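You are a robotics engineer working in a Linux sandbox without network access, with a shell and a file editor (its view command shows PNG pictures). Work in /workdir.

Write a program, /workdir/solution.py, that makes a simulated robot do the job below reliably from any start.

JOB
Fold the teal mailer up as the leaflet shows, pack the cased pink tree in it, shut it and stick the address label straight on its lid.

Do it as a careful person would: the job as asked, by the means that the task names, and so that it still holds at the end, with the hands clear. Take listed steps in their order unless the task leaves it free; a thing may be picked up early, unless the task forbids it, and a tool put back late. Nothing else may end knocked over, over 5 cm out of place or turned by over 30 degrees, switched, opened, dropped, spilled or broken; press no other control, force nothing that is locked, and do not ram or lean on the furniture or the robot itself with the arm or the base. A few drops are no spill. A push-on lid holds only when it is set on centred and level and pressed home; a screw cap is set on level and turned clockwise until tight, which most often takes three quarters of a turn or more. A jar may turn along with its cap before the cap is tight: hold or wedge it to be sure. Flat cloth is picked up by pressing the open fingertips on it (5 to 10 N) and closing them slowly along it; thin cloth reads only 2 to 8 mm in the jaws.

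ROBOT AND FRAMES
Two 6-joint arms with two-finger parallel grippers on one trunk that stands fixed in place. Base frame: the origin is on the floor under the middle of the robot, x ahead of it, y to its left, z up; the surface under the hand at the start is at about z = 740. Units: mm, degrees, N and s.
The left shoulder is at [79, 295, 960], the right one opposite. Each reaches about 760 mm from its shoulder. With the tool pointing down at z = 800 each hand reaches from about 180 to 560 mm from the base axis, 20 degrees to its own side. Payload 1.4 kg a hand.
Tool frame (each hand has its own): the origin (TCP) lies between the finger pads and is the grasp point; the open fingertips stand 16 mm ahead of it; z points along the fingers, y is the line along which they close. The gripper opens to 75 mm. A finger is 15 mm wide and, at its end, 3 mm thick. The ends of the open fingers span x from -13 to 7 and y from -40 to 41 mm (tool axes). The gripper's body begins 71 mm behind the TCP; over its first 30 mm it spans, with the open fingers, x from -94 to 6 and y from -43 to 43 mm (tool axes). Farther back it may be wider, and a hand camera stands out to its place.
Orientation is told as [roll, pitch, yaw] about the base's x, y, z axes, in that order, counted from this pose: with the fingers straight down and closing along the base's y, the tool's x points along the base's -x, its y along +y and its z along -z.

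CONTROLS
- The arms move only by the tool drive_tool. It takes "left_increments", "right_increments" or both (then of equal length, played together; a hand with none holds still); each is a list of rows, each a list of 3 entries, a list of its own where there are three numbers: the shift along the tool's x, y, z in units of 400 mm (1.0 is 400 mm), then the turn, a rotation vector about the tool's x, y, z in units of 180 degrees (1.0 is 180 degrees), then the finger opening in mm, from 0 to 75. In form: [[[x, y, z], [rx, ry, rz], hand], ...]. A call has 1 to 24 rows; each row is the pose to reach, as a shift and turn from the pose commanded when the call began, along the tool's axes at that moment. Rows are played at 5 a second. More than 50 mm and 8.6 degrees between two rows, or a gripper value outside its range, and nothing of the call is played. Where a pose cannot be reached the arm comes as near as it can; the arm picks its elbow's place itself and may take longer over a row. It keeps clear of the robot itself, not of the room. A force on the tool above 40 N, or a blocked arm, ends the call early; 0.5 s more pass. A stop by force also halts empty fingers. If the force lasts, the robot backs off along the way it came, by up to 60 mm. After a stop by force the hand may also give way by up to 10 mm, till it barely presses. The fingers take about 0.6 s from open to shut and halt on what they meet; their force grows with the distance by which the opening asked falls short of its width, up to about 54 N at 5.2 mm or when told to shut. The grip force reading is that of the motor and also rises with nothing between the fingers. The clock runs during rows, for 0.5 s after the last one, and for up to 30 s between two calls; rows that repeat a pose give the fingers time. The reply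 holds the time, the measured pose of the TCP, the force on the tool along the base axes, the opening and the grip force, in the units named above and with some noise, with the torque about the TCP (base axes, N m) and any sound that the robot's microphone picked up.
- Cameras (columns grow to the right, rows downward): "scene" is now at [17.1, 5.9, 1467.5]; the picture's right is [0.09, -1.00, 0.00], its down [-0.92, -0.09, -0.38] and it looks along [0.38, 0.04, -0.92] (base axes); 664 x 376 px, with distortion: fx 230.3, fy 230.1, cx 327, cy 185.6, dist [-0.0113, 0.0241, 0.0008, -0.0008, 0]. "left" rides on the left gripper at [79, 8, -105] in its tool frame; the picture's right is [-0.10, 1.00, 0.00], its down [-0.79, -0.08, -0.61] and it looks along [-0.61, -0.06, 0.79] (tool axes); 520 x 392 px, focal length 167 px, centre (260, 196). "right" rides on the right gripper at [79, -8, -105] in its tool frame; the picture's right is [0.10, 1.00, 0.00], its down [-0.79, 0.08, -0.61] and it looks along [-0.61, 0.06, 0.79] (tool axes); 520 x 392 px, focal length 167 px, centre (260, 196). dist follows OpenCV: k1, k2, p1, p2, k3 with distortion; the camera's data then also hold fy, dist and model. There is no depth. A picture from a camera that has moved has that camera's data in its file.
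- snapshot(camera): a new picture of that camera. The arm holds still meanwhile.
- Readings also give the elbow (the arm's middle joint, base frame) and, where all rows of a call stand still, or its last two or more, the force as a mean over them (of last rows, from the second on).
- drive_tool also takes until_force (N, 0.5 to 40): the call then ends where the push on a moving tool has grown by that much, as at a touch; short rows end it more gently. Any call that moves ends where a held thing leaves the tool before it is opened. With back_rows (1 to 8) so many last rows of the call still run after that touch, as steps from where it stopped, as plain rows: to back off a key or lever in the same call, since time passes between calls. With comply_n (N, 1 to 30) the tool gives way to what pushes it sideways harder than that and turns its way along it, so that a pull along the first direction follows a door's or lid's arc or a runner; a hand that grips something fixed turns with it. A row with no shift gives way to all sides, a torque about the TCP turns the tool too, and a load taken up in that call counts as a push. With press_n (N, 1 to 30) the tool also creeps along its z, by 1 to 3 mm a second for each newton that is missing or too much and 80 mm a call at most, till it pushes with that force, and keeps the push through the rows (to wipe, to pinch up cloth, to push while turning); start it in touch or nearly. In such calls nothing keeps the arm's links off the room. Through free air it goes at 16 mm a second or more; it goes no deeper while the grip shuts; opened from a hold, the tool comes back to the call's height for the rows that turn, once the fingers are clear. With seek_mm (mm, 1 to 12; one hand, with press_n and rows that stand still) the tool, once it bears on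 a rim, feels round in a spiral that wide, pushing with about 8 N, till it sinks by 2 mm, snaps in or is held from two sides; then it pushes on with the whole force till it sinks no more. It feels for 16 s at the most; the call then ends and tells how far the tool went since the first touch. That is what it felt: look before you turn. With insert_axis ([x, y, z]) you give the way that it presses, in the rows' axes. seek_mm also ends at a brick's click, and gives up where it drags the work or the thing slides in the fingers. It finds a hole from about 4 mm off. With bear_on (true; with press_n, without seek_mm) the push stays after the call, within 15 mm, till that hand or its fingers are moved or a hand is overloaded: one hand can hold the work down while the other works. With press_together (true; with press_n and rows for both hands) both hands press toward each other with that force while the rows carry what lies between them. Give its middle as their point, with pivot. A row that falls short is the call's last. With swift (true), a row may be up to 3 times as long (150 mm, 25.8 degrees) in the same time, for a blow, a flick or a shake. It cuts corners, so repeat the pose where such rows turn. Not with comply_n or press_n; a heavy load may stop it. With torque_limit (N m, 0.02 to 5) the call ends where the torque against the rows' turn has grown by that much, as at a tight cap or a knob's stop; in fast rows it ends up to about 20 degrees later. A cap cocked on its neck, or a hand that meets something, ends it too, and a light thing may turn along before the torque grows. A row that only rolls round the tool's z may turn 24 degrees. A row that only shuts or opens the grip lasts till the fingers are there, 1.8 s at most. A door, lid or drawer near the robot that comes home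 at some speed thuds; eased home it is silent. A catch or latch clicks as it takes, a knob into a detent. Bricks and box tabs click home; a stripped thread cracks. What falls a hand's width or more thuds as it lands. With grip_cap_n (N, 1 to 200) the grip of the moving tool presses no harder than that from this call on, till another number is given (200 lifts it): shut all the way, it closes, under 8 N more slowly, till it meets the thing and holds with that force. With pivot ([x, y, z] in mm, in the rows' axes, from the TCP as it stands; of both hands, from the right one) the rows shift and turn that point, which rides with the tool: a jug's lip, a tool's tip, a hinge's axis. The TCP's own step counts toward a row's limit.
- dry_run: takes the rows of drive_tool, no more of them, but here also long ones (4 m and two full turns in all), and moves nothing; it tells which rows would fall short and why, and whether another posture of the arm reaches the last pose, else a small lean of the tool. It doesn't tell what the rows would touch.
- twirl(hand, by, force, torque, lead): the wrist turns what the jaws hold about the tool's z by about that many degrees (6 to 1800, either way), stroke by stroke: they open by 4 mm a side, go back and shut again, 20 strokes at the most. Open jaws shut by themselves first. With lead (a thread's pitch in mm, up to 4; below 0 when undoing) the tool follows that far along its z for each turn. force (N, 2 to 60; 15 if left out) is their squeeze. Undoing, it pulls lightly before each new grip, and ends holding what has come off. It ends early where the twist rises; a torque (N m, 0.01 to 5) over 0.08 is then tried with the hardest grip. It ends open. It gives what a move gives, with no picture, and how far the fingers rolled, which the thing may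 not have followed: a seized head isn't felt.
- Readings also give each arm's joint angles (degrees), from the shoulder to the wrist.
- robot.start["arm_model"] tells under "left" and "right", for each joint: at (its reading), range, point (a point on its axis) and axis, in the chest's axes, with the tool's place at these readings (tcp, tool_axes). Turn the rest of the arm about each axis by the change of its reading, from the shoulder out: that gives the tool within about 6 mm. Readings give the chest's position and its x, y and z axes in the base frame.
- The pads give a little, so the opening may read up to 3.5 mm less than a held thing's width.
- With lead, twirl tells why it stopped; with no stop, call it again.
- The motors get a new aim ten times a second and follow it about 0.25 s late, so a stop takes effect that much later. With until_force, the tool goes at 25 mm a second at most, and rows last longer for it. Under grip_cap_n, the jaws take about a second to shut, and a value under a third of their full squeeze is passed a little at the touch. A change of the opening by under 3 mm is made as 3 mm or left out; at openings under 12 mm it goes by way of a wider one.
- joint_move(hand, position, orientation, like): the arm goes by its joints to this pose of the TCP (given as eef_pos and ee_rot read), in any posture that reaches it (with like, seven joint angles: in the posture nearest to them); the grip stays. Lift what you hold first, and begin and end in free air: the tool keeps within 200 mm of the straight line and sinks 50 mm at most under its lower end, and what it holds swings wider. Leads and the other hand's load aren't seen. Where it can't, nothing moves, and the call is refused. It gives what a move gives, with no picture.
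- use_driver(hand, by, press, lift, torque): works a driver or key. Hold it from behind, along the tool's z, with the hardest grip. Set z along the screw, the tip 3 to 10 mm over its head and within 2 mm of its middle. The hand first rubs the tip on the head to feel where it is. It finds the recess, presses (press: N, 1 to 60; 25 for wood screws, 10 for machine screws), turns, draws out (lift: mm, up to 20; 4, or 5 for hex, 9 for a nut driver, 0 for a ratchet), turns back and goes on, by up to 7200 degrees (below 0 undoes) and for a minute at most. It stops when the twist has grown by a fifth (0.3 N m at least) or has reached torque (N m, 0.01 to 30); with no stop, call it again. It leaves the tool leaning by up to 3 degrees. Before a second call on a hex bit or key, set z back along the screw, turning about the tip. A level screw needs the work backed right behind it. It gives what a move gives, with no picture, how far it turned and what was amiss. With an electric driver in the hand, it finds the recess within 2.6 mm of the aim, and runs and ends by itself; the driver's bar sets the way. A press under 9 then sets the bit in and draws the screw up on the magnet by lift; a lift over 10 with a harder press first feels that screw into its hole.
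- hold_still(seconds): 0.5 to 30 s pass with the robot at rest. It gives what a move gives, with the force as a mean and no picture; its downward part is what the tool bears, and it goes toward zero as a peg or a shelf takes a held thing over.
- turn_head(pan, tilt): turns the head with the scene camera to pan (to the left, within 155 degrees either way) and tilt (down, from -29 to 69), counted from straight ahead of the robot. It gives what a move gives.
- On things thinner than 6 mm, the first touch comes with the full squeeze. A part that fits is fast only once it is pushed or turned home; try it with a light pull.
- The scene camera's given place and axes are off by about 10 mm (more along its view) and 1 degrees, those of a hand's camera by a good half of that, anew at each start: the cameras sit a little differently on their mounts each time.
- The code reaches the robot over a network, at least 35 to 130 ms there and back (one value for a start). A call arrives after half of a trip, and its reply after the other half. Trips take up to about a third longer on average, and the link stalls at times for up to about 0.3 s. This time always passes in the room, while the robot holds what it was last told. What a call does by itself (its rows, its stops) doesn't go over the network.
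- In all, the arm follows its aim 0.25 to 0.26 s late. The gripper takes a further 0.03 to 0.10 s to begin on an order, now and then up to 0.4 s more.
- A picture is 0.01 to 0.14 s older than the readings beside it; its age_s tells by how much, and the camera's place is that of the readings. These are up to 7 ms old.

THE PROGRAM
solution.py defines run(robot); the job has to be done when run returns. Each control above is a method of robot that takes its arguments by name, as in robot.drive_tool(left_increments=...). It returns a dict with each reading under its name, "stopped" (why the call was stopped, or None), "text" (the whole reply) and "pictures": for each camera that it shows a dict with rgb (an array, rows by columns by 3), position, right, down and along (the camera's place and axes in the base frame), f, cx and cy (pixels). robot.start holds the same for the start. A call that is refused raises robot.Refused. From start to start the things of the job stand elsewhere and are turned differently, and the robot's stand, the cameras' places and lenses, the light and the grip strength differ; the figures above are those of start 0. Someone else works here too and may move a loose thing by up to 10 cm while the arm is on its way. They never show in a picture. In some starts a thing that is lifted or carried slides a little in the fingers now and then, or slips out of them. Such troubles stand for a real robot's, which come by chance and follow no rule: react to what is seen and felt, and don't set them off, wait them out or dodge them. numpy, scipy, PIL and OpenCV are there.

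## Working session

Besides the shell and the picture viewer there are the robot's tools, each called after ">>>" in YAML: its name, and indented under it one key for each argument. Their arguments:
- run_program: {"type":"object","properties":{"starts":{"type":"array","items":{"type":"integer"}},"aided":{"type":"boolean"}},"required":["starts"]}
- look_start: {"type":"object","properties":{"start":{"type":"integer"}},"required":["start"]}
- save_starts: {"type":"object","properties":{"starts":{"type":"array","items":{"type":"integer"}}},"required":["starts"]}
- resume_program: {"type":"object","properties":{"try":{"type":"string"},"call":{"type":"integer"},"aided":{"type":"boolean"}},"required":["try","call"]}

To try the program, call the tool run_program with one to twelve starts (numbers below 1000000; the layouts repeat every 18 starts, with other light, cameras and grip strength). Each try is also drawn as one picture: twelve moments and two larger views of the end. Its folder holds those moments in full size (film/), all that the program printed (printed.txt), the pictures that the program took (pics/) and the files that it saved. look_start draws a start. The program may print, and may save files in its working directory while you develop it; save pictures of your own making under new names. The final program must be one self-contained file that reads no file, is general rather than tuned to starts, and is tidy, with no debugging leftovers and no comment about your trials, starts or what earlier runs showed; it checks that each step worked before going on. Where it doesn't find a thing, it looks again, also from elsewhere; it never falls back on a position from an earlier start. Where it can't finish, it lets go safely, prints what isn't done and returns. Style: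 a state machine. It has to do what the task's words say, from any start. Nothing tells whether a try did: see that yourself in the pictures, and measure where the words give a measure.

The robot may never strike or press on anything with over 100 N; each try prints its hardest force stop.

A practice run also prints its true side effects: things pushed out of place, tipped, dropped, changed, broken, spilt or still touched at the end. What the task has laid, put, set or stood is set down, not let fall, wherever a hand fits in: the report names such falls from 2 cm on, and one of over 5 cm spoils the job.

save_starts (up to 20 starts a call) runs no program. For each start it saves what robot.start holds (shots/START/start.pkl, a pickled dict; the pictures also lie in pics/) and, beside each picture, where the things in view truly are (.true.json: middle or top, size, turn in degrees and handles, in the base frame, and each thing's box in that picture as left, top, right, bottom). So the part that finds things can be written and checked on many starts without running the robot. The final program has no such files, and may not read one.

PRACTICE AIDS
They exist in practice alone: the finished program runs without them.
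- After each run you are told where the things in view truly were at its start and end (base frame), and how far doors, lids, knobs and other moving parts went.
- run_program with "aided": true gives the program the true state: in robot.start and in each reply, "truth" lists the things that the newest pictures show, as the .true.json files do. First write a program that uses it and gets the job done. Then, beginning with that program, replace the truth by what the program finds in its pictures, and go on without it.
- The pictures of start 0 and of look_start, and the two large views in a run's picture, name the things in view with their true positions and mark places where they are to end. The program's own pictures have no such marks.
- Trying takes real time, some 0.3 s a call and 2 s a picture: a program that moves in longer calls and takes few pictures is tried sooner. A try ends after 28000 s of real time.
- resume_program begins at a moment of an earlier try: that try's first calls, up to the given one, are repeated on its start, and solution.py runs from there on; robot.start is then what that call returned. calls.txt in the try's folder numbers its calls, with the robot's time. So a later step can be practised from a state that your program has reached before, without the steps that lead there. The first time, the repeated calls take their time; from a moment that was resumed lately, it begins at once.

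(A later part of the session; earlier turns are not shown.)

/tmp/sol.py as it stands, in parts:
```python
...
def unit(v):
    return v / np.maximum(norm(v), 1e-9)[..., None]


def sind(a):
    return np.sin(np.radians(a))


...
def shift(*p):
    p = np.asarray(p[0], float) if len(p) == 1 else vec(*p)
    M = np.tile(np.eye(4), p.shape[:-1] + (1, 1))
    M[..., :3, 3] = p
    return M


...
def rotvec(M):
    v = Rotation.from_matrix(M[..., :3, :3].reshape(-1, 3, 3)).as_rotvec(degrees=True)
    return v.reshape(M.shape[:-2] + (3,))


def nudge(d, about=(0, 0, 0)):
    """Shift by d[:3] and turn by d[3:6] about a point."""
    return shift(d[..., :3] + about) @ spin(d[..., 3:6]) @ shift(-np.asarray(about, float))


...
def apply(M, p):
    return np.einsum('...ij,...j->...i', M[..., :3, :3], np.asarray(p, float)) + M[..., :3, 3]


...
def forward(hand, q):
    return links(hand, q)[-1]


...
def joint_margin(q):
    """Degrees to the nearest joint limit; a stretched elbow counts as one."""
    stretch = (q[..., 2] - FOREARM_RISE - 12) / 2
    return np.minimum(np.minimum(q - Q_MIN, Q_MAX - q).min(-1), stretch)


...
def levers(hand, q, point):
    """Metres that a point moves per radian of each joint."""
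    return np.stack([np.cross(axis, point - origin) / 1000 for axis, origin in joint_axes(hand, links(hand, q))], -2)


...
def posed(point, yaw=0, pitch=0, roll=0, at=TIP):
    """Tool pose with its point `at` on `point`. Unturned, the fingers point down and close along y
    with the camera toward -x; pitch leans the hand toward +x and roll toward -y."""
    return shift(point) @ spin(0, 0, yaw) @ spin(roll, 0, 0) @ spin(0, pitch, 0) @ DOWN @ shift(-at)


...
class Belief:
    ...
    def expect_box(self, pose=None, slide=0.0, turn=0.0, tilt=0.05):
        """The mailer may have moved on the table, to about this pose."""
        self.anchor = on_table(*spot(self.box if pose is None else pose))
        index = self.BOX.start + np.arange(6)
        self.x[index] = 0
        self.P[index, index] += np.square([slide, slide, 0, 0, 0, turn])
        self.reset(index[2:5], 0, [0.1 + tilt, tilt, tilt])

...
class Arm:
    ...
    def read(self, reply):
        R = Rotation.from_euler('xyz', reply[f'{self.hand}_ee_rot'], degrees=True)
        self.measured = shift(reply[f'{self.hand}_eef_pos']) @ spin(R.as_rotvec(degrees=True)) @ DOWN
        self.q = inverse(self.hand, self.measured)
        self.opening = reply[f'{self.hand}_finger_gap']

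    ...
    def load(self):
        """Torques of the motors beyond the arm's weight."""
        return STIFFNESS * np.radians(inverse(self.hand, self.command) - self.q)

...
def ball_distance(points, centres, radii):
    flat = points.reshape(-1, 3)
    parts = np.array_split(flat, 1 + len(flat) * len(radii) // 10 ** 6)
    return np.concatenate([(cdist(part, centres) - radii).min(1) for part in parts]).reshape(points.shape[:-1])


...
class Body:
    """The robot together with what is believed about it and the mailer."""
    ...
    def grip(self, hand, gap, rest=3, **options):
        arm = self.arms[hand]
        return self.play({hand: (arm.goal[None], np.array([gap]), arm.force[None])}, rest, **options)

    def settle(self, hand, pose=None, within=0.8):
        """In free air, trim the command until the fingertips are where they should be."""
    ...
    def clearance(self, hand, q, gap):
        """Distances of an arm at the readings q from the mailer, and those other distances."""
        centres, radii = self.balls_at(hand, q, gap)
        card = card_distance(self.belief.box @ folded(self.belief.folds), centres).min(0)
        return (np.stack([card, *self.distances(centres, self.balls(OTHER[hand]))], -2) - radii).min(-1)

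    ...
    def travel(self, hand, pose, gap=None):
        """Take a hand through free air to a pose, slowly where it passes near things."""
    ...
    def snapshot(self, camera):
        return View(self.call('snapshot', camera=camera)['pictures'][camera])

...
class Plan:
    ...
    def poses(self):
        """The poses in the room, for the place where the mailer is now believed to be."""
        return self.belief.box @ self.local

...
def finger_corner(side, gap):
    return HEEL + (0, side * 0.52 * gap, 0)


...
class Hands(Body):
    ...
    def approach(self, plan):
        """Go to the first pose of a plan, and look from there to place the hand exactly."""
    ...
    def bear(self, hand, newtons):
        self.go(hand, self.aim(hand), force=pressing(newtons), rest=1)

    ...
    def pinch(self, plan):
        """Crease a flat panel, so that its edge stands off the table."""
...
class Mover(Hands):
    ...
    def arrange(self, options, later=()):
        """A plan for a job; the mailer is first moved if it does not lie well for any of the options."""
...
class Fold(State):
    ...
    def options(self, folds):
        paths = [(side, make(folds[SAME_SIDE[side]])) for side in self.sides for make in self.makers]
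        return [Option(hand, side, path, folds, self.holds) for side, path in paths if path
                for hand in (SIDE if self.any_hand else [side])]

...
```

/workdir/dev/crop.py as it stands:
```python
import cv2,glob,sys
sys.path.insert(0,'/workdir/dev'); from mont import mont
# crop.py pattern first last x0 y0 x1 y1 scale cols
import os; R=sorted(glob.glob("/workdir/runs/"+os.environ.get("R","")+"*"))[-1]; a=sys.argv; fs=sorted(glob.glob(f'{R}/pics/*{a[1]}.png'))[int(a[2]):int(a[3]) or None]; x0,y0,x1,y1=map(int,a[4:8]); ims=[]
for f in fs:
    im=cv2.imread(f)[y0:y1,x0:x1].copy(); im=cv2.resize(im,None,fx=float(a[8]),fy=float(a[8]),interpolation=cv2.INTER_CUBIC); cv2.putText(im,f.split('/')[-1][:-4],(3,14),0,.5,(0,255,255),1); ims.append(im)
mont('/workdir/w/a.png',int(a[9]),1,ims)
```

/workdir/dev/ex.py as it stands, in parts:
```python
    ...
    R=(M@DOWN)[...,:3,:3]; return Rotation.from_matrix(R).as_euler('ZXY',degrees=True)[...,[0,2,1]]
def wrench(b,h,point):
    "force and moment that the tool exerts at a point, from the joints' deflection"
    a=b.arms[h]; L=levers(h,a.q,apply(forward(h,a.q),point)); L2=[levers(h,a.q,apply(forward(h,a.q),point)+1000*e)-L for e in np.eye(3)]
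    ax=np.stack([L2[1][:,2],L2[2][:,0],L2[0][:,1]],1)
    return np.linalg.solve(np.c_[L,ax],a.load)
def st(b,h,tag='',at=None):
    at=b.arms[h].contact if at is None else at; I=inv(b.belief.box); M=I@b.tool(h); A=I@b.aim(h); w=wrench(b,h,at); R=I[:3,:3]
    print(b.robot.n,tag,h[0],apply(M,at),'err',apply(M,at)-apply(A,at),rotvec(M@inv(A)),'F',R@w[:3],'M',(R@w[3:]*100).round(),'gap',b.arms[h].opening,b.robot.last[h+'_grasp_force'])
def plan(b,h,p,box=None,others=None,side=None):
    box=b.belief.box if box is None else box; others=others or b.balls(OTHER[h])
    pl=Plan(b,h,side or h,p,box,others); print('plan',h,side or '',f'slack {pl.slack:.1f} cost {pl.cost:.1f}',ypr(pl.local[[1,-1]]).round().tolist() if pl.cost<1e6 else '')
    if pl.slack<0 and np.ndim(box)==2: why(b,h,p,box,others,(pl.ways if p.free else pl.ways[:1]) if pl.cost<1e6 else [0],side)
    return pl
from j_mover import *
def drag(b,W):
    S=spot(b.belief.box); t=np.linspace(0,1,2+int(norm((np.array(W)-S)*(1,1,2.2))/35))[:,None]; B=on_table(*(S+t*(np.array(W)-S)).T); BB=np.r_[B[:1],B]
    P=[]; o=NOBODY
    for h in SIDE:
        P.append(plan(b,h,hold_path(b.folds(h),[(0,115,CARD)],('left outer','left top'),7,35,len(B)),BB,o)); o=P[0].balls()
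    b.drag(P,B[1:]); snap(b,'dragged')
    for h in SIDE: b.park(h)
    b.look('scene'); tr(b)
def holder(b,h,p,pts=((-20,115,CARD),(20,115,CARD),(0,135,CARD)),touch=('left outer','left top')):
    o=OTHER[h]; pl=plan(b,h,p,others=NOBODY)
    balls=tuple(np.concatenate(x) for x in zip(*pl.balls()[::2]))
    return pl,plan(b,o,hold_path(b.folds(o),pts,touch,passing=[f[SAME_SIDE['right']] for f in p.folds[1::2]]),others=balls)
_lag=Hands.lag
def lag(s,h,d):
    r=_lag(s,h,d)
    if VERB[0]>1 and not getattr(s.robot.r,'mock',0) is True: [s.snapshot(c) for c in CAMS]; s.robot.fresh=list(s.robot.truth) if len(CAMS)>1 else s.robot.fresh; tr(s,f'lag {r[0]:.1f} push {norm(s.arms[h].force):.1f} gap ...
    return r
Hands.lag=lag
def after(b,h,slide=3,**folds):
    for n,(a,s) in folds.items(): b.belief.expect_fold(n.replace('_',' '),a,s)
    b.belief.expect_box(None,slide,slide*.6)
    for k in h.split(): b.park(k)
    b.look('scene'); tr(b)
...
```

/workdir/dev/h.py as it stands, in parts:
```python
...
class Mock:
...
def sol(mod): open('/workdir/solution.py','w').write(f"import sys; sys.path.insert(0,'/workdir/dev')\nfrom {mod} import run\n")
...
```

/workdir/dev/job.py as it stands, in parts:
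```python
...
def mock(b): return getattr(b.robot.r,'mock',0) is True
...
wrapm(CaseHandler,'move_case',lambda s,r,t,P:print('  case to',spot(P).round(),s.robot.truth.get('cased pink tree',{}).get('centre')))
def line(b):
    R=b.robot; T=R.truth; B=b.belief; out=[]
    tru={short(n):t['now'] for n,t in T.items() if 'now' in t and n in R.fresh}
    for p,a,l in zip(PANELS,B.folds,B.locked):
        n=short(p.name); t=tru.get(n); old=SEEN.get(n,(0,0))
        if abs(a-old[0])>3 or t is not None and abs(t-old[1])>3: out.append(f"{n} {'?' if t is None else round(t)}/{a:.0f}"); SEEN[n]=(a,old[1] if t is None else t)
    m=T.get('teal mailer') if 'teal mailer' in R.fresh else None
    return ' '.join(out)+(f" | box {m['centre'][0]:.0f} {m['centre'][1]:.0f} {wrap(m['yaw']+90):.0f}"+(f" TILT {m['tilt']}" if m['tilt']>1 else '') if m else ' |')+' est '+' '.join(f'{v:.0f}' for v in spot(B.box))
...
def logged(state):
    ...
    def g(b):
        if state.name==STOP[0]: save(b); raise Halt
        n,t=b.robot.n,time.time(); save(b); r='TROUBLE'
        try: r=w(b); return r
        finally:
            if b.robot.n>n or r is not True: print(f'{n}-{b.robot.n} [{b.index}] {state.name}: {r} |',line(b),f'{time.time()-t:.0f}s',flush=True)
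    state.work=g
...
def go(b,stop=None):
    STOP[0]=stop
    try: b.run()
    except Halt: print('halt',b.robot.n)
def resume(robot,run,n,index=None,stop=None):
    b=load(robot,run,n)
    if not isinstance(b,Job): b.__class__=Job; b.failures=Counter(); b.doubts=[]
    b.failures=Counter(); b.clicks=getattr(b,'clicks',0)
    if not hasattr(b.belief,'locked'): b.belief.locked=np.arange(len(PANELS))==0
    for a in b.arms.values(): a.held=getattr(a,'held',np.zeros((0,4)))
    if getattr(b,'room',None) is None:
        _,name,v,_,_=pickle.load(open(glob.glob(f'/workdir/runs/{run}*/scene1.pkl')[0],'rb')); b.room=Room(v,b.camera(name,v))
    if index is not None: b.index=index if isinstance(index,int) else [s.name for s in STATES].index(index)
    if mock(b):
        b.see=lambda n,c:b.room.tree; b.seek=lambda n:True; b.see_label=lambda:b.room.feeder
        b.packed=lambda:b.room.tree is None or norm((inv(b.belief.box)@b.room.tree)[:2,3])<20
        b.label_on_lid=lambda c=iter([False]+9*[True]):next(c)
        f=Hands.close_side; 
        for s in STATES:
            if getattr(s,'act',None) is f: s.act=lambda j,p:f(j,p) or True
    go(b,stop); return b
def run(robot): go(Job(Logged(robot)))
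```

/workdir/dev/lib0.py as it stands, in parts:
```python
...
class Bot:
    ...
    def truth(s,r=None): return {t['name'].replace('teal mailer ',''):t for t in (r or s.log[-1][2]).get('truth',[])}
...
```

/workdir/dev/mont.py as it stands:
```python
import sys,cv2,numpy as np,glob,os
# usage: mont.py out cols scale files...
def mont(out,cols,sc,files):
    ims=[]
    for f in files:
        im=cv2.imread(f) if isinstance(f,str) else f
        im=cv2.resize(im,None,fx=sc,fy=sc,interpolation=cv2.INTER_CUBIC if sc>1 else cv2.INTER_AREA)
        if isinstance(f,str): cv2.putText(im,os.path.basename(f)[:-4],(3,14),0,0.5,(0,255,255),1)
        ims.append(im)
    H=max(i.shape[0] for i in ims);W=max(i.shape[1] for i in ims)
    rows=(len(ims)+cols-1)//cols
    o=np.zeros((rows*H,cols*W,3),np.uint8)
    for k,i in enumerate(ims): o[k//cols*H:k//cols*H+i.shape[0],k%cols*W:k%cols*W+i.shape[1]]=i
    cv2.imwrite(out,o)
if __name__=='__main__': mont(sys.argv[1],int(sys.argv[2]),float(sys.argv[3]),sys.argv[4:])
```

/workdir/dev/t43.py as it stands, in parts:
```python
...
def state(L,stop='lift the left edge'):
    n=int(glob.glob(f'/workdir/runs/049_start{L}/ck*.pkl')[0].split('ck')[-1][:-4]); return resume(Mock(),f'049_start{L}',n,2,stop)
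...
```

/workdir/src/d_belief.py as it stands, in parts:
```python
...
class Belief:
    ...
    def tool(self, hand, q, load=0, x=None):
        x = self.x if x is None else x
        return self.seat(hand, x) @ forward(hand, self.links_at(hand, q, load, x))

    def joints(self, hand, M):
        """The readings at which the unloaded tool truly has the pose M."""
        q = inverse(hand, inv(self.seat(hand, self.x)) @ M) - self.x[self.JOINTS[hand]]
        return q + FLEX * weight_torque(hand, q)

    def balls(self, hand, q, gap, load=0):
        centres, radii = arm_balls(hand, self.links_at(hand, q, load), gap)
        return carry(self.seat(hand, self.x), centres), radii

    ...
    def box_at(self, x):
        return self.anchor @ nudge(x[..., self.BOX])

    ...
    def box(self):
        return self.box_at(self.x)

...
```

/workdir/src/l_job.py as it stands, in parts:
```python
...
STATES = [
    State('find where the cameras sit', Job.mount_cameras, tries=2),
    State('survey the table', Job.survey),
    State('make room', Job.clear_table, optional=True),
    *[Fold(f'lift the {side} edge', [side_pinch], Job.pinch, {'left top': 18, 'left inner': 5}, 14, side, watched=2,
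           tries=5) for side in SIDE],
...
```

```bash
cd /workdir; python3 - <<'EOF'
import re
p='src/d_belief.py'; s=open(p).read()
s=s.replace("return self.anchor @ nudge(x[..., self.BOX])","return nudge(x[..., self.BOX], self.anchor[:3, 3]) @ self.anchor")
open(p,'w').write(s)
p='dev/job.py'; s=open(p).read()
s=s.replace("def line(b):",'''def wrench(b,h,point):
    "force and moment that the tool exerts at a point, from the joints' deflection"
    a=b.arms[h]; L=levers(h,a.q,apply(forward(h,a.q),point)); L2=[levers(h,a.q,apply(forward(h,a.q),point)+1000*e)-L for e in np.eye(3)]
    return np.linalg.solve(np.c_[L,np.stack([L2[1][:,2],L2[2][:,0],L2[0][:,1]],1)],a.load)
def fm(v,d=0): return ' '.join(f'{x:.{d}f}' for x in v)
def st(b,h):
    at=b.arms[h].contact; I=inv(b.belief.box); M=I@b.tool(h); A=I@b.aim(h); w=wrench(b,h,at); R=I[:3,:3]
    return f"{b.robot.n} {h[0]} [{fm(apply(M,at),1)}] err [{fm(apply(M,at)-apply(A,at),1)}] rot [{fm(rotvec(M@inv(A)))}] F [{fm(R@w[:3])}] gap {b.arms[h].gap:.0f}>{b.arms[h].opening} {b.robot.last[h+'_grasp_force']:.0f}N"
def log(*a):
    with open('log.txt','a') as f: print(*a,file=f)
_play=Body.play; WATCH=[]; ECHO=[0]
def play(s,tracks,*a,**k):
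    fr=sys._getframe(1); names=[]
    while fr and len(names)<2:
        if fr.f_code.co_name not in ('go','move','grip','follow','braced','g','<lambda>'): names.append(fr.f_code.co_name)
        fr=fr.f_back
    try: return _play(s,tracks,*a,**k)
    finally:
        if not mock(s):
            for h in tracks:
                t=st(s,h)+' '+'<'.join(names); log(t)
                if ECHO[0] and names[0] not in('travel','settle'): print(t)
            if names[0] not in('travel','settle'):
                for c in WATCH: s.snapshot(c)
Body.play=play
def spy(b,hand,point,direction,dist=(90,130,170),avoid=None):
    "put a hand where its camera sees a point of the mailer from about a direction"
    P=apply(b.belief.box,point); D=unit(b.belief.box[:3,:3]@np.array(direction,float)); rng=np.random.default_rng(0); N=6000
    d=unit(D+.25*rng.normal(size=(N,3))); T=posed((0,0,0),rng.uniform(-180,180,N),rng.uniform(-75,75,N),rng.uniform(-75,75,N))
    C=T@b.arms[hand].mount; r=rng.choice(dist,N); T=shift(P+d*r[:,None]-C[:,:3,3])@T; C=T@b.arms[hand].mount
    u=apply(inv(C),P); x,y=u[:,0]/u[:,2],u[:,1]/u[:,2]; q=b.belief.joints(hand,T)
    k=np.flatnonzero((u[:,2]>0)&(abs(x)<1.2)&(y>-.95)&(y<.6)&((y<-.3)|(abs(x)>.7))&(joint_margin(q)>4))
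    cl=b.clearance(hand,q[k],75).min(-1)
    if avoid: cl=np.minimum(cl,(ball_distance(b.belief.balls(hand,q[k],75)[0],*avoid)-RADII).min(-1)-10)
    k=k[cl>12]; k=k[np.argmax(d[k]@D-r[k]/1000)]; print('spy',d[k]@D,r[k]); b.travel(hand,T[k],75)
def line(b):''')
s=s.replace("            if b.robot.n>n or r is not True: print(","            log('##',b.robot.n,state.name,r)\n            if b.robot.n>n or r is not True: print(")
s=s.replace("def resume(robot,run,n,index=None,stop=None):\n    b=load(robot,run,n)","def resume(robot,run,n,index=None,stop=None):\n    b=ready(robot,run,n,index); go(b,stop); return b\ndef ready(robot,run,n,index=None):\n    b=load(robot,run,n)\n    if run<'096': B=b.belief; B.anchor=B.anchor@nudge(B.x[B.BOX]); B.x[B.BOX]=0")
s=s.replace("    go(b,stop); return b\ndef run","    return b\ndef run")
open(p,'w').write(s)
EOF
cat > dev/y1.py <<'EOF'
from job import *
def run(robot):
    b=ready(robot,'094_start7',192)
    S=STATES[5]; plan=b.arrange(lambda:S.options(b.belief.folds))
    print(plan.ways,apply(plan.local[2],plan.contact))
    spy(b,'right',(-95,70,5),(-.1,-1,.6),(130,170,220),tuple(np.concatenate(x) for x in zip(*plan.balls())))
    f=Hands.follow
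    def follow(s,plan,first,last,**k):
        n=len(plan.poses); a=range(n)[first:last]
        for i in range(a[0],a[-1]+1,3): f(s,plan,i,min(i+3,a[-1]+1),**k)
    Hands.follow=follow
    WATCH[:]=['right','left']; ECHO[0]=1
    b.pinch(plan)
EOF
cd dev; python3 -c "import h; h.sol('y1')"; python3 -c "import y1"
```

```text
(no output)
```

>>> resume_program:
  try: "094_start7"
  call: 192
  aided: true

```text
start 7: the program crashed; ended at 400 s after 0 calls; force stops 0; side effects: none; picture: runs/096_start7/film.png
truly, at the start (base frame, mm): teal mailer middle [450.0, 137.0, 741.0], turned 168.0 degrees; cased pink tree middle [419.0, 338.0, 760.0], turned 178.0 degrees; teal mailer inside top [450.0, 133.0, 743.0], turned 168.0 degrees; address label middle [310.0, -298.0, 815.0], turned -86.0 degrees; teal mailer right lid wing middle [318.0, -15.0, 741.0], turned to 0.0 degrees (shut 90.0, open 0.0); teal mailer right front ear middle [360.0, 245.0, 741.0], turned to -0.0 degrees (shut 90.0, open 0.0); teal mailer right wall top middle [304.0, 168.0, 741.0], turned to 0.0 degrees (shut 90.0, open 0.0); teal mailer right inner wall middle [273.0, 175.0, 741.0], turned to 0.0 degrees (shut 90.0, open 0.0); teal mailer right outer wall middle [335.0, 161.0, 741.0], turned to -0.0 degrees (shut 90.0, open 0.0); teal mailer right back ear middle [324.0, 75.0, 741.0], turned to 0.0 degrees (shut 90.0, open 0.0); yellow citrine tree middle [306.0, 425.0, 772.0], turned -90.0 degrees; teal mailer lid middle [414.0, -34.0, 741.0], turned to -0.0 degrees (shut 90.0, open 0.0); blue sodalite tree middle [386.0, 425.0, 772.0], turned -90.0 degrees; teal mailer tuck flap middle [397.0, -115.0, 741.0], turned to -0.0 degrees (shut 90.0, open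 0.0); teal mailer front wall middle [469.0, 223.0, 741.0], turned to 0.0 degrees (shut 90.0, open 0.0); teal mailer back wall middle [432.0, 51.0, 741.0], turned to -0.0 degrees (shut 90.0, open 0.0)
truly, at the end (base frame, mm): teal mailer middle [358.0, 75.0, 742.0], turned -93.0 degrees; cased pink tree middle [616.0, 409.0, 760.0], turned -137.0 degrees; teal mailer inside top [362.0, 75.0, 743.0], turned -93.0 degrees; address label middle [310.0, -298.0, 815.0], turned -86.0 degrees; yellow citrine tree middle [306.0, 425.0, 772.0], turned -90.0 degrees; orange carnelian tree middle [271.0, 485.0, 772.0], turned -90.0 degrees; purple amethyst tree middle [351.0, 485.0, 772.0], turned -90.0 degrees; blue sodalite tree middle [386.0, 425.0, 772.0], turned -90.0 degrees; stepped side middle [383.0, 551.0, 850.0], turned -90.0 degrees; label feeder middle [350.0, -295.0, 777.0], turned -86.0 degrees; stepped side middle [383.0, 599.0, 850.0], turned -90.0 degrees; green aventurine tree middle [436.0, 485.0, 772.0], turned -90.0 degrees; red garnet tree middle [471.0, 425.0, 772.0], turned -90.0 degrees; slotted block middle [384.0, 575.0, 750.0], turned -90.0 degrees; teal mailer left inner wall middle [369.0, 254.0, 753.0], turned to 23.7 degrees (shut 90.0, open 0.0); teal mailer left wall top middle [367.0, 225.0, 742.0], turned to 0.1 degrees (shut 90.0, open 0.0)
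truly, parts that move: teal mailer right lid wing turns from 90 (shut) to 0 (open) degrees: 0 at the start, 0 to 0.1 on the way, 0.1 at the end; teal mailer right front ear turns from 90 (shut) to 0 (open) degrees: -0 at the start, -0 to -0 on the way, 0 at the end; teal mailer right wall top turns from 90 (shut) to 0 (open) degrees: 0 at the start, -2.1 to 8.2 on the way, -1.4 at the end; teal mailer right inner wall turns from 90 (shut) to 0 (open) degrees: 0 at the start, -0.1 to 49.7 on the way, 18 at the end; teal mailer right outer wall turns from 90 (shut) to 0 (open) degrees: -0 at the start, -0.2 to -0 on the way, -0.2 at the end; teal mailer right back ear turns from 90 (shut) to 0 (open) degrees: 0 at the start, 0 to 0.1 on the way, 0.1 at the end; teal mailer lid turns from 90 (shut) to 0 (open) degrees: -0 at the start, -0 to -0 on the way, 0 at the end; teal mailer tuck flap turns from 90 (shut) to 0 (open) degrees: -0 at the start, -0 to -0 on the way, 0 at the end
  use ll 2 [[-90, -1, 3], [-90, -1, -47]] at [366.  64.  -3.] 0s
[12 12 12 12 12 12 12 12 12 12 12 12 12 12 12 12 12 12 12] [-51.8  70.    2.1]
Traceback (most recent call last):
  File "/workdir/dev/y1.py", line 6, in run
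    spy(b,'right',(-95,70,5),(-.1,-1,.6),(130,170,220),tuple(np.concatenate(x) for x in zip(*plan.balls())))
    ~~~^^^^^^^^^^^^^^^^^^^^^^^^^^^^^^^^^^^^^^^^^^^^^^^^^^^^^^^^^^^^^^^^^^^^^^^^^^^^^^^^^^^^^^^^^^^^^^^^^^^^^
  File "/workdir/dev/job.py", line 55, in spy
    k=k[cl>12]; k=k[np.argmax(d[k]@D-r[k]/1000)]; print('spy',d[k]@D,r[k]); b.travel(hand,T[k],75)
                    ~~~~~~~~~^^^^^^^^^^^^^^^^^^
ValueError: attempt to get argmax of an empty sequence
```

```bash
cd /workdir/dev; sed -i 's/N=6000/N=40000/; s/d=unit(D+.25\*rng/d=unit(D+.35*rng/' job.py; sed -i "s/(130,170,220)/(130,170,220,280)/" y1.py; mkdir -p /tmp/mock; cd /tmp/mock; PYTHONPATH=$PYTHONPATH:/workdir/dev python3 -c "
import y1,h
y1.run(h.Mock())" 2>&1 | tail -5
```

```text
  use ll 2 [[-90, -1, 3], [-90, -1, -47]] at [366.  64.  -3.] 0s
[12 12 12 12 12 12 12 12 12 12 12 12 12 12 12 12 12 12 12] [-51.8  70.    2.1]
spy 0.9700689842864139 220
  MOCK clear left [ -3.5 183.9  -3.5  81.7  40.3]
```

>>> resume_program:
  try: "094_start7"
  call: 192
  aided: true

```text
start 7: the program ran to its end; ended at 445 s after 50 calls; force stops 0; side effects: none; picture: runs/097_start7/film.png
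truly, at the start (base frame, mm): teal mailer middle [450.0, 137.0, 741.0], turned 168.0 degrees; cased pink tree middle [419.0, 338.0, 760.0], turned 178.0 degrees; teal mailer inside top [450.0, 133.0, 743.0], turned 168.0 degrees; address label middle [310.0, -298.0, 815.0], turned -86.0 degrees; teal mailer right lid wing middle [318.0, -15.0, 741.0], turned to 0.0 degrees (shut 90.0, open 0.0); teal mailer right front ear middle [360.0, 245.0, 741.0], turned to -0.0 degrees (shut 90.0, open 0.0); teal mailer right wall top middle [304.0, 168.0, 741.0], turned to 0.0 degrees (shut 90.0, open 0.0); teal mailer right inner wall middle [273.0, 175.0, 741.0], turned to 0.0 degrees (shut 90.0, open 0.0); teal mailer right outer wall middle [335.0, 161.0, 741.0], turned to -0.0 degrees (shut 90.0, open 0.0); teal mailer right back ear middle [324.0, 75.0, 741.0], turned to 0.0 degrees (shut 90.0, open 0.0); yellow citrine tree middle [306.0, 425.0, 772.0], turned -90.0 degrees; teal mailer lid middle [414.0, -34.0, 741.0], turned to -0.0 degrees (shut 90.0, open 0.0); blue sodalite tree middle [386.0, 425.0, 772.0], turned -90.0 degrees; teal mailer tuck flap middle [397.0, -115.0, 741.0], turned to -0.0 degrees (shut 90.0, open 0.0); teal mailer front wall middle [469.0, 223.0, 741.0], turned to 0.0 degrees (shut 90.0, open 0.0); teal mailer back wall middle [432.0, 51.0, 741.0], turned to -0.0 degrees (shut 90.0, open 0.0)
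truly, at the end (base frame, mm): teal mailer middle [358.0, 75.0, 742.0], turned -93.0 degrees; cased pink tree middle [616.0, 409.0, 760.0], turned -137.0 degrees; teal mailer inside top [362.0, 75.0, 743.0], turned -93.0 degrees; address label middle [310.0, -298.0, 815.0], turned -86.0 degrees; teal mailer right front ear middle [265.0, -31.0, 742.0], turned to 0.0 degrees (shut 90.0, open 0.0); teal mailer left front ear middle [278.0, 191.0, 742.0], turned to 0.1 degrees (shut 90.0, open 0.0); teal mailer front wall middle [270.0, 80.0, 742.0], turned to 0.0 degrees (shut 90.0, open 0.0); teal mailer right outer wall middle [351.0, -42.0, 742.0], turned to 0.3 degrees (shut 90.0, open 0.0); teal mailer left outer wall middle [364.0, 192.0, 742.0], turned to 0.1 degrees (shut 90.0, open 0.0); teal mailer right wall top middle [349.0, -75.0, 742.0], turned to -1.4 degrees (shut 90.0, open 0.0); teal mailer left wall top middle [366.0, 224.0, 742.0], turned to 0.1 degrees (shut 90.0, open 0.0); teal mailer right inner wall middle [347.0, -105.0, 750.0], turned to 18.1 degrees (shut 90.0, open 0.0); teal mailer left inner wall middle [368.0, 254.0, 753.0], turned to 23.7 degrees (shut 90.0, open 0.0); teal mailer left back ear middle [451.0, 181.0, 742.0], turned to 0.0 degrees (shut 90.0, open 0.0); teal mailer right back ear middle [438.0, -41.0, 742.0], turned to 0.1 degrees (shut 90.0, open 0.0); teal mailer back wall middle [446.0, 70.0, 741.0], turned to -0.0 degrees (shut 90.0, open 0.0)
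truly, parts that move: teal mailer right lid wing turns from 90 (shut) to 0 (open) degrees: 0 at the start, 0 to 0 on the way, 0 at the end; teal mailer right front ear turns from 90 (shut) to 0 (open) degrees: -0 at the start, -0 to -0 on the way, 0 at the end; teal mailer right wall top turns from 90 (shut) to 0 (open) degrees: 0 at the start, -1.4 to 0 on the way, -1.4 at the end; teal mailer right inner wall turns from 90 (shut) to 0 (open) degrees: 0 at the start, 0 to 18.1 on the way, 18.1 at the end; teal mailer right outer wall turns from 90 (shut) to 0 (open) degrees: -0 at the start, -0.2 to 0.3 on the way, 0.3 at the end; teal mailer right back ear turns from 90 (shut) to 0 (open) degrees: 0 at the start, 0 to 0.1 on the way, 0.1 at the end; teal mailer lid turns from 90 (shut) to 0 (open) degrees: -0 at the start, -0 to -0 on the way, -0 at the end; teal mailer tuck flap turns from 90 (shut) to 0 (open) degrees: -0 at the start, -0 to -0 on the way, -0 at the end
  use ll 2 [[-90, -1, 3], [-90, -1, -47]] at [366.  64.  -3.] 0s
[12 12 12 12 12 12 12 12 12 12 12 12 12 12 12 12 12 12 12] [-51.8  70.    2.1]
spy 0.9700689842864139 220
207 l [-50.9 70.1 4.2] err [0.9 0.0 2.1] rot [-0 -0 0] F [0 -0 -3] gap 75>74.9 0N pinch<run
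210 l [-54.6 67.9 1.8] err [-2.7 -2.2 -0.2] rot [-1 1 0] F [-0 1 -18] gap 75>74.9 0N bear<pinch
213 l [-53.5 67.5 1.9] err [-1.6 -2.5 -0.2] rot [-0 1 0] F [-2 3 -18] gap 67>68.6 10N pinch<run
216 l [-52.1 68.6 2.3] err [-3.2 -1.4 -0.5] rot [-0 1 0] F [2 3 -16] gap 67>68.6 9N pinch<run
219 l [-51.1 68.5 2.7] err [1.5 -1.5 -0.4] rot [-0 0 0] F [-1 2 -16] gap 60>60.5 0N pinch<run
222 l [-49.8 68.9 2.2] err [4.8 -1.1 -0.8] rot [-0 -1 -0] F [1 -0 -16] gap 56>56.9 0N pinch<run
225 l [-48.2 69.1 2.1] err [8.3 -0.9 -0.5] rot [-0 -1 -0] F [1 -0 -16] gap 52>53.4 0N pinch<run
228 l [-47.1 68.9 1.1] err [7.6 -1.1 -0.7] rot [-0 -1 -0] F [2 -0 -16] gap 49>49.9 0N pinch<run
231 l [-47.0 69.8 0.4] err [8.8 -0.2 -0.7] rot [-0 -2 -0] F [-1 0 -17] gap 49>49.1 0N pinch<run
234 l [-47.0 70.5 4.4] err [0.0 0.6 4.1] rot [0 0 0] F [-3 2 -0] gap 49>50.3 0N pinch<run
237 l [-49.6 70.6 11.8] err [-2.6 0.7 11.5] rot [0 1 1] F [-0 -0 -3] gap 75>74.9 0N pinch<run
240 l [-49.7 69.8 44.1] err [2.2 -0.2 2.1] rot [0 0 0] F [-6 3 -1] gap 75>74.9 0N pinch<run
```

```bash
cd /workdir; ls runs/097_start7/pics | tr '\n' ' '; python3 dev/mont.py w/v.png 2 1.4 $(ls runs/097_start7/pics/*right.png | sed -n '3p') $(ls runs/097_start7/pics/*left.png | sed -n '4p')
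```

```text
225_scene.json 225_scene.png 229_left.json 229_left.png 242_right.json 242_right.png 243_left.json 243_left.png 245_right.json 245_right.png 246_left.json 246_left.png 248_right.json 248_right.png 249_left.json 249_left.png 251_right.json 251_right.png 252_left.json 252_left.png 254_right.json 254_right.png 255_left.json 255_left.png 257_right.json 257_right.png 258_left.json 258_left.png 260_right.json 260_right.png 261_left.json 261_left.png 263_right.json 263_right.png 264_left.json 264_left.png 266_right.json 266_right.png 267_left.json 267_left.png 269_right.json 269_right.png 270_left.json 270_left.png 272_right.json 272_right.png 273_left.json 273_left.png 276_right.json 276_right.png 277_left.json 277_left.png 
```

View /workdir/w/v.png

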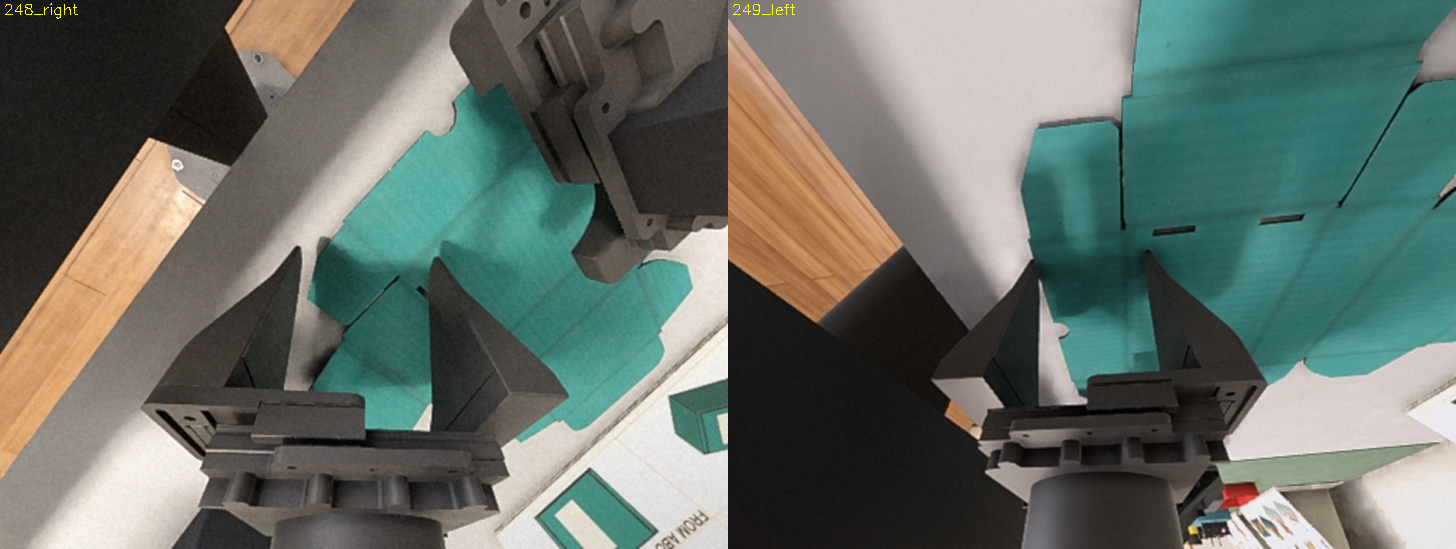

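```bash
cd /workdir; R=097 python3 dev/crop.py _left 1 7 180 150 330 240 3.6 3
```

```text
(no output)
```

View /workdir/w/a.png

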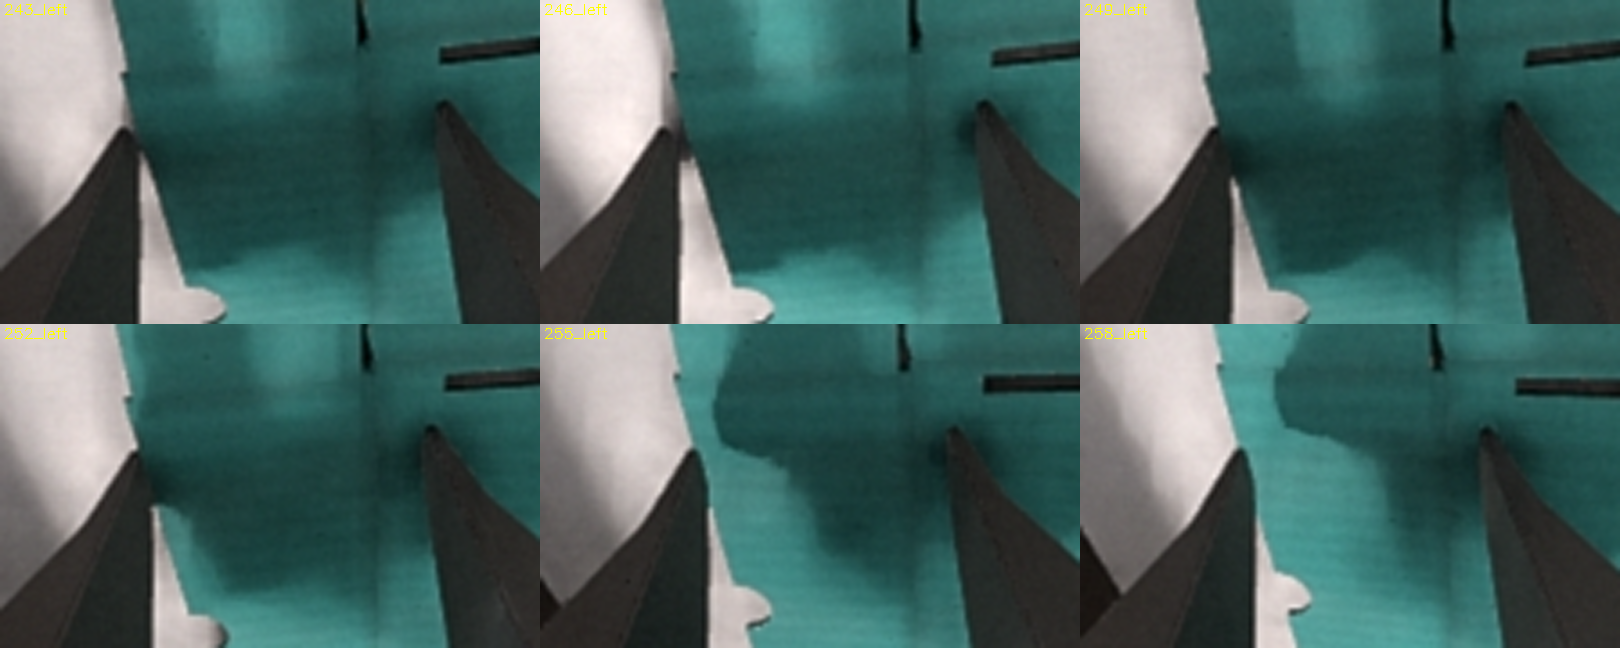

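```bash
cd /workdir/dev; cat > y2.py <<'EOF'
from job import *
def trial(b,plan,roll0,press,cap,short=15,inw=.15,hand='left'):
    print('--',roll0,press,cap,short,inw)
    arm=b.arms[hand]; width=57.6
    def pose(roll,h,short,slack=0):
        gap=(width+short+slack-3)/1.04
        return b.belief.box@shift(-59+short,70,CARD+h+2.5*sind(roll))@posed((0,0,0),-90,-1,-roll,finger_corner(1,gap)),gap
    b.approach(plan)
    b.settle(hand,pose(roll0,8,16,7)[0]); b.go(hand,pose(roll0,0,16,7)[0]); b.bear(hand,press)
    b.grip(hand,pose(0,0,short)[1],rest=1,grip_cap_n=cap)
    F=press*(inw*b.belief.box[:3,0]-(0,0,1)); out=[]
    for r,s in ((-2.5,short),(-1,short),(.5,short),(2,short),(3.5,short),(5,short),(6.5,short-3.3),(8,short-3.3)):
        P,g=pose(r,0,s)
        try: b.go(hand,P,g,F,turn=2.5)
        except Slip: out.append('slip'); break
        b.snapshot(hand); T=b.robot.truth['teal mailer front wall']['now']; I=inv(b.belief.box)@b.tool(hand)
        out.append(f"r{r}: z {apply(I,finger_corner(-1,arm.opening))[2]:.1f}/{apply(I,finger_corner(1,arm.opening))[2]:.1f} g{arm.opening} {b.robot.last[hand+'_grasp_force']:.0f}N w{T}")
        if b.robot.last[hand+'_grasp_force']<1: break
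    print(*out,sep='\n')
    b.go(hand,b.tool(hand)); b.grip(hand,75,rest=1,grip_cap_n=200); b.go(hand,[shift(0,0,10)@b.tool(hand),plan.poses[0]]); b.belief.expect_box(None,2,1)
def run(robot):
    b=ready(robot,'094_start7',192)
    S=STATES[5]; plan=b.arrange(lambda:S.options(b.belief.folds))
    trial(b,plan,-2.5,16,14); trial(b,plan,-6,16,14); trial(b,plan,-6,20,20,inw=.3)
EOF
python3 -c "import h; h.sol('y2')"; python3 -c "import y2"
```

```text
(no output)
```

>>> resume_program:
  try: "094_start7"
  call: 192
  aided: true

```text
start 7: the program ran to its end; ended at 467 s after 70 calls; force stops 0; side effects: none; picture: runs/098_start7/film.png
truly, at the start (base frame, mm): teal mailer middle [450.0, 137.0, 741.0], turned 168.0 degrees; cased pink tree middle [419.0, 338.0, 760.0], turned 178.0 degrees; teal mailer inside top [450.0, 133.0, 743.0], turned 168.0 degrees; address label middle [310.0, -298.0, 815.0], turned -86.0 degrees; teal mailer right lid wing middle [318.0, -15.0, 741.0], turned to 0.0 degrees (shut 90.0, open 0.0); teal mailer right front ear middle [360.0, 245.0, 741.0], turned to -0.0 degrees (shut 90.0, open 0.0); teal mailer right wall top middle [304.0, 168.0, 741.0], turned to 0.0 degrees (shut 90.0, open 0.0); teal mailer right inner wall middle [273.0, 175.0, 741.0], turned to 0.0 degrees (shut 90.0, open 0.0); teal mailer right outer wall middle [335.0, 161.0, 741.0], turned to -0.0 degrees (shut 90.0, open 0.0); teal mailer right back ear middle [324.0, 75.0, 741.0], turned to 0.0 degrees (shut 90.0, open 0.0); yellow citrine tree middle [306.0, 425.0, 772.0], turned -90.0 degrees; teal mailer lid middle [414.0, -34.0, 741.0], turned to -0.0 degrees (shut 90.0, open 0.0); blue sodalite tree middle [386.0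, 425.0, 772.0], turned -90.0 degrees; teal mailer tuck flap middle [397.0, -115.0, 741.0], turned to -0.0 degrees (shut 90.0, open 0.0); teal mailer front wall middle [469.0, 223.0, 741.0], turned to 0.0 degrees (shut 90.0, open 0.0); teal mailer back wall middle [432.0, 51.0, 741.0], turned to -0.0 degrees (shut 90.0, open 0.0)
truly, at the end (base frame, mm): teal mailer middle [358.0, 75.0, 742.0], turned -93.0 degrees; cased pink tree middle [616.0, 409.0, 760.0], turned -137.0 degrees; address label middle [310.0, -298.0, 815.0], turned -86.0 degrees; teal mailer left front ear middle [278.0, 191.0, 742.0], turned to 0.1 degrees (shut 90.0, open 0.0); teal mailer front wall middle [271.0, 80.0, 742.0], turned to 0.1 degrees (shut 90.0, open 0.0); teal mailer left outer wall middle [365.0, 192.0, 742.0], turned to 0.0 degrees (shut 90.0, open 0.0); teal mailer left wall top middle [367.0, 225.0, 742.0], turned to 0.1 degrees (shut 90.0, open 0.0); teal mailer left inner wall middle [369.0, 254.0, 753.0], turned to 23.6 degrees (shut 90.0, open 0.0); teal mailer left back ear middle [451.0, 181.0, 742.0], turned to 0.1 degrees (shut 90.0, open 0.0); teal mailer right front ear middle [265.0, -31.0, 742.0], turned to 0.0 degrees (shut 90.0, open 0.0); teal mailer back wall middle [446.0, 70.0, 742.0], turned to 0.0 degrees (shut 90.0, open 0.0); teal mailer right outer wall middle [351.0, -42.0, 742.0], turned to 0.3 degrees (shut 90.0, open 0.0); teal mailer right wall top middle [350.0, -74.0, 742.0], turned to -1.4 degrees (shut 90.0, open 0.0); teal mailer right back ear middle [438.0, -41.0, 742.0], turned to 0.1 degrees (shut 90.0, open 0.0); teal mailer left lid wing middle [539.0, 163.0, 742.0], turned to 0.1 degrees (shut 90.0, open 0.0); teal mailer right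 inner wall middle [348.0, -105.0, 750.0], turned to 18.1 degrees (shut 90.0, open 0.0)
truly, parts that move: teal mailer right lid wing turns from 90 (shut) to 0 (open) degrees: 0 at the start, 0 to 0 on the way, 0 at the end; teal mailer right front ear turns from 90 (shut) to 0 (open) degrees: -0 at the start, -0 to -0 on the way, 0 at the end; teal mailer right wall top turns from 90 (shut) to 0 (open) degrees: 0 at the start, -1.4 to 0 on the way, -1.4 at the end; teal mailer right inner wall turns from 90 (shut) to 0 (open) degrees: 0 at the start, 0 to 18.1 on the way, 18.1 at the end; teal mailer right outer wall turns from 90 (shut) to 0 (open) degrees: -0 at the start, -0.2 to 0.3 on the way, 0.3 at the end; teal mailer right back ear turns from 90 (shut) to 0 (open) degrees: 0 at the start, 0 to 0.1 on the way, 0.1 at the end; teal mailer lid turns from 90 (shut) to 0 (open) degrees: -0 at the start, -0 to -0 on the way, -0 at the end; teal mailer tuck flap turns from 90 (shut) to 0 (open) degrees: -0 at the start, -0 to -0 on the way, -0 at the end
  use ll 2 [[-90, -1, 3], [-90, -1, -47]] at [366.  64.  -3.] 0s
-- -2.5 16 14 15 0.15
r-2.5: z 0.3/2.2 g69.0 9N w1.0
r-1: z 2.6/2.3 g69.0 9N w3.1
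r0.5: z 4.4/2.4 g69.0 9N w4.9
r2: z 6.1/2.4 g69.0 8N w6.5
r3.5: z 7.7/2.3 g69.0 8N w8.1
r5: z 9.5/2.4 g68.6 7N w9.9
r6.5: z 11.1/2.6 g65.5 0N w0.1
-- -6 16 14 15 0.15
r-2.5: z -0.1/1.9 g68.2 0N w0.1
-- -6 20 20 15 0.3
r-2.5: z 0.9/2.1 g65.9 0N w0.1
```

```bash
cd /workdir/dev; cat > y2.py <<'EOF'
from job import *
def trial(b,plan,press,cap,short=16,inw=.15,hand='left',last=40):
    print('--',press,cap,short,inw)
    arm=b.arms[hand]; width=57.6
    def pose(roll,h,short,gap):
        return b.belief.box@shift(-59+short,70,CARD+h+2.5*sind(roll))@posed((0,0,0),-90,-1,-roll,finger_corner(1,gap))
    b.approach(plan)
    b.settle(hand,pose(-2.5,8,16,75)); b.go(hand,pose(-2.5,0,16,75)); b.bear(hand,press)
    b.grip(hand,0,rest=4,grip_cap_n=cap)
    F=press*(inw*b.belief.box[:3,0]-(0,0,1)); out=[]
    for r in (-2.5,1,4,7,10,14,18,23,28,34,40):
        if r>last: break
        g=arm.opening; s=max(1.04*g+3-width,0)
        try: b.go(hand,pose(r,0,s,g),0,F,turn=2.5)
        except Slip: out.append('slip'); break
        b.snapshot(hand); T=b.robot.truth['teal mailer front wall']['now']; I=inv(b.belief.box)@b.tool(hand)
        out.append(f"r{r}: x {apply(I,finger_corner(1,arm.opening))[0]:.1f} z {apply(I,finger_corner(-1,arm.opening))[2]:.1f}/{apply(I,finger_corner(1,arm.opening))[2]:.1f} g{arm.opening} {b.robot.last[hand+'_grasp_force']:.0f}N w{T}")
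        if arm.opening<45: break
    print(*out,sep='\n')
    b.go(hand,b.tool(hand),0); b.grip(hand,75,rest=1,grip_cap_n=200); b.go(hand,[shift(0,0,10)@b.tool(hand),plan.poses[0]]); b.belief.expect_box(None,2,1)
    b.snapshot(hand); return b.robot.truth['teal mailer front wall']['now']>5
def run(robot):
    b=ready(robot,'094_start7',192)
    S=STATES[5]; plan=b.arrange(lambda:S.options(b.belief.folds))
    trial(b,plan,16,7) or trial(b,plan,22,9) or trial(b,plan,22,12,inw=.3)
EOF
python3 -c "import h; h.sol('y2')"; python3 -c "import y2"
```

```text
(no output)
```

>>> resume_program:
  try: "094_start7"
  call: 192
  aided: true

```text
start 7: the program ran to its end; ended at 497 s after 90 calls; force stops 0; side effects: none; picture: runs/099_start7/film.png
truly, at the start (base frame, mm): teal mailer middle [450.0, 137.0, 741.0], turned 168.0 degrees; cased pink tree middle [419.0, 338.0, 760.0], turned 178.0 degrees; teal mailer inside top [450.0, 133.0, 743.0], turned 168.0 degrees; address label middle [310.0, -298.0, 815.0], turned -86.0 degrees; teal mailer right lid wing middle [318.0, -15.0, 741.0], turned to 0.0 degrees (shut 90.0, open 0.0); teal mailer right front ear middle [360.0, 245.0, 741.0], turned to -0.0 degrees (shut 90.0, open 0.0); teal mailer right wall top middle [304.0, 168.0, 741.0], turned to 0.0 degrees (shut 90.0, open 0.0); teal mailer right inner wall middle [273.0, 175.0, 741.0], turned to 0.0 degrees (shut 90.0, open 0.0); teal mailer right outer wall middle [335.0, 161.0, 741.0], turned to -0.0 degrees (shut 90.0, open 0.0); teal mailer right back ear middle [324.0, 75.0, 741.0], turned to 0.0 degrees (shut 90.0, open 0.0); yellow citrine tree middle [306.0, 425.0, 772.0], turned -90.0 degrees; teal mailer lid middle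 [414.0, -34.0, 741.0], turned to -0.0 degrees (shut 90.0, open 0.0); blue sodalite tree middle [386.0, 425.0, 772.0], turned -90.0 degrees; teal mailer tuck flap middle [397.0, -115.0, 741.0], turned to -0.0 degrees (shut 90.0, open 0.0); teal mailer front wall middle [469.0, 223.0, 741.0], turned to 0.0 degrees (shut 90.0, open 0.0); teal mailer back wall middle [432.0, 51.0, 741.0], turned to -0.0 degrees (shut 90.0, open 0.0)
truly, at the end (base frame, mm): teal mailer middle [366.0, 75.0, 742.0], turned -95.0 degrees; cased pink tree middle [616.0, 409.0, 760.0], turned -137.0 degrees; teal mailer inside top [370.0, 75.0, 743.0], turned -95.0 degrees; address label middle [310.0, -298.0, 815.0], turned -86.0 degrees; teal mailer left front ear middle [289.0, 193.0, 742.0], turned to 0.1 degrees (shut 90.0, open 0.0); teal mailer front wall middle [279.0, 82.0, 742.0], turned to 0.1 degrees (shut 90.0, open 0.0); teal mailer left outer wall middle [376.0, 192.0, 742.0], turned to 0.0 degrees (shut 90.0, open 0.0); teal mailer left wall top middle [379.0, 224.0, 742.0], turned to 0.0 degrees (shut 90.0, open 0.0); teal mailer left inner wall middle [381.0, 254.0, 753.0], turned to 23.6 degrees (shut 90.0, open 0.0); teal mailer right front ear middle [271.0, -29.0, 742.0], turned to 0.0 degrees (shut 90.0, open 0.0); teal mailer left back ear middle [462.0, 179.0, 742.0], turned to 0.1 degrees (shut 90.0, open 0.0); teal mailer back wall middle [454.0, 68.0, 741.0], turned to -0.0 degrees (shut 90.0, open 0.0); teal mailer right outer wall middle [357.0, -42.0, 742.0], turned to 0.1 degrees (shut 90.0, open 0.0); teal mailer right wall top middle [354.0, -74.0, 742.0], turned to -1.2 degrees (shut 90.0, open 0.0); teal mailer right back ear middle [444.0, -43.0, 742.0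], turned to 0.1 degrees (shut 90.0, open 0.0); teal mailer right inner wall middle [352.0, -105.0, 750.0], turned to 18.4 degrees (shut 90.0, open 0.0)
truly, parts that move: teal mailer right lid wing turns from 90 (shut) to 0 (open) degrees: 0 at the start, 0 to 0 on the way, 0 at the end; teal mailer right front ear turns from 90 (shut) to 0 (open) degrees: -0 at the start, -0 to -0 on the way, 0 at the end; teal mailer right wall top turns from 90 (shut) to 0 (open) degrees: 0 at the start, -1.4 to 0 on the way, -1.2 at the end; teal mailer right inner wall turns from 90 (shut) to 0 (open) degrees: 0 at the start, 0 to 18.4 on the way, 18.4 at the end; teal mailer right outer wall turns from 90 (shut) to 0 (open) degrees: -0 at the start, -0.2 to 0.3 on the way, 0.1 at the end; teal mailer right back ear turns from 90 (shut) to 0 (open) degrees: 0 at the start, 0 to 0.1 on the way, 0.1 at the end; teal mailer lid turns from 90 (shut) to 0 (open) degrees: -0 at the start, -0 to -0 on the way, -0 at the end; teal mailer tuck flap turns from 90 (shut) to 0 (open) degrees: -0 at the start, -0 to -0 on the way, -0 at the end
  use ll 2 [[-90, -1, 3], [-90, -1, -47]] at [366.  64.  -3.] 0s
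-- 16 7 16 0.15
r-2.5: x -45.1 z 0.3/2.1 g70.2 9N w1.0
r1: x -45.1 z 5.1/2.3 g70.2 8N w5.4
r4: x -45.1 z 8.4/2.1 g69.8 7N w8.9
r7: x -45.2 z 12.3/2.2 g69.8 6N w12.5
r10: x -45.2 z 16.0/2.3 g69.4 5N w15.6
r14: x -46.7 z 15.5/2.8 g51.5 0N w0.0
r18: x -51.0 z 8.0/2.6 g21.8 0N w0.0
-- 22 9 16 0.15
r-2.5: x -45.1 z -0.2/1.8 g69.4 8N w1.1
r1: x -45.2 z 4.4/1.8 g69.4 7N w5.6
r4: x -45.4 z 8.5/2.0 g69.0 6N w9.3
r7: x -48.2 z 9.0/1.8 g54.2 0N w0.4
r10: x -50.2 z 6.8/2.5 g34.7 0N w0.4
-- 22 12 16 0.3
r-2.5: x -45.0 z -0.2/1.4 g69.8 10N w1.6
r1: x -44.9 z 4.7/1.9 g69.8 8N w6.0
r4: x -44.8 z 8.5/1.9 g69.8 8N w9.6
r7: x -46.0 z 12.1/2.1 g67.1 8N w12.1
r10: x -48.5 z 11.2/1.9 g51.1 0N w0.1
r14: x -50.5 z 4.9/2.1 g16.8 0N w0.1
```

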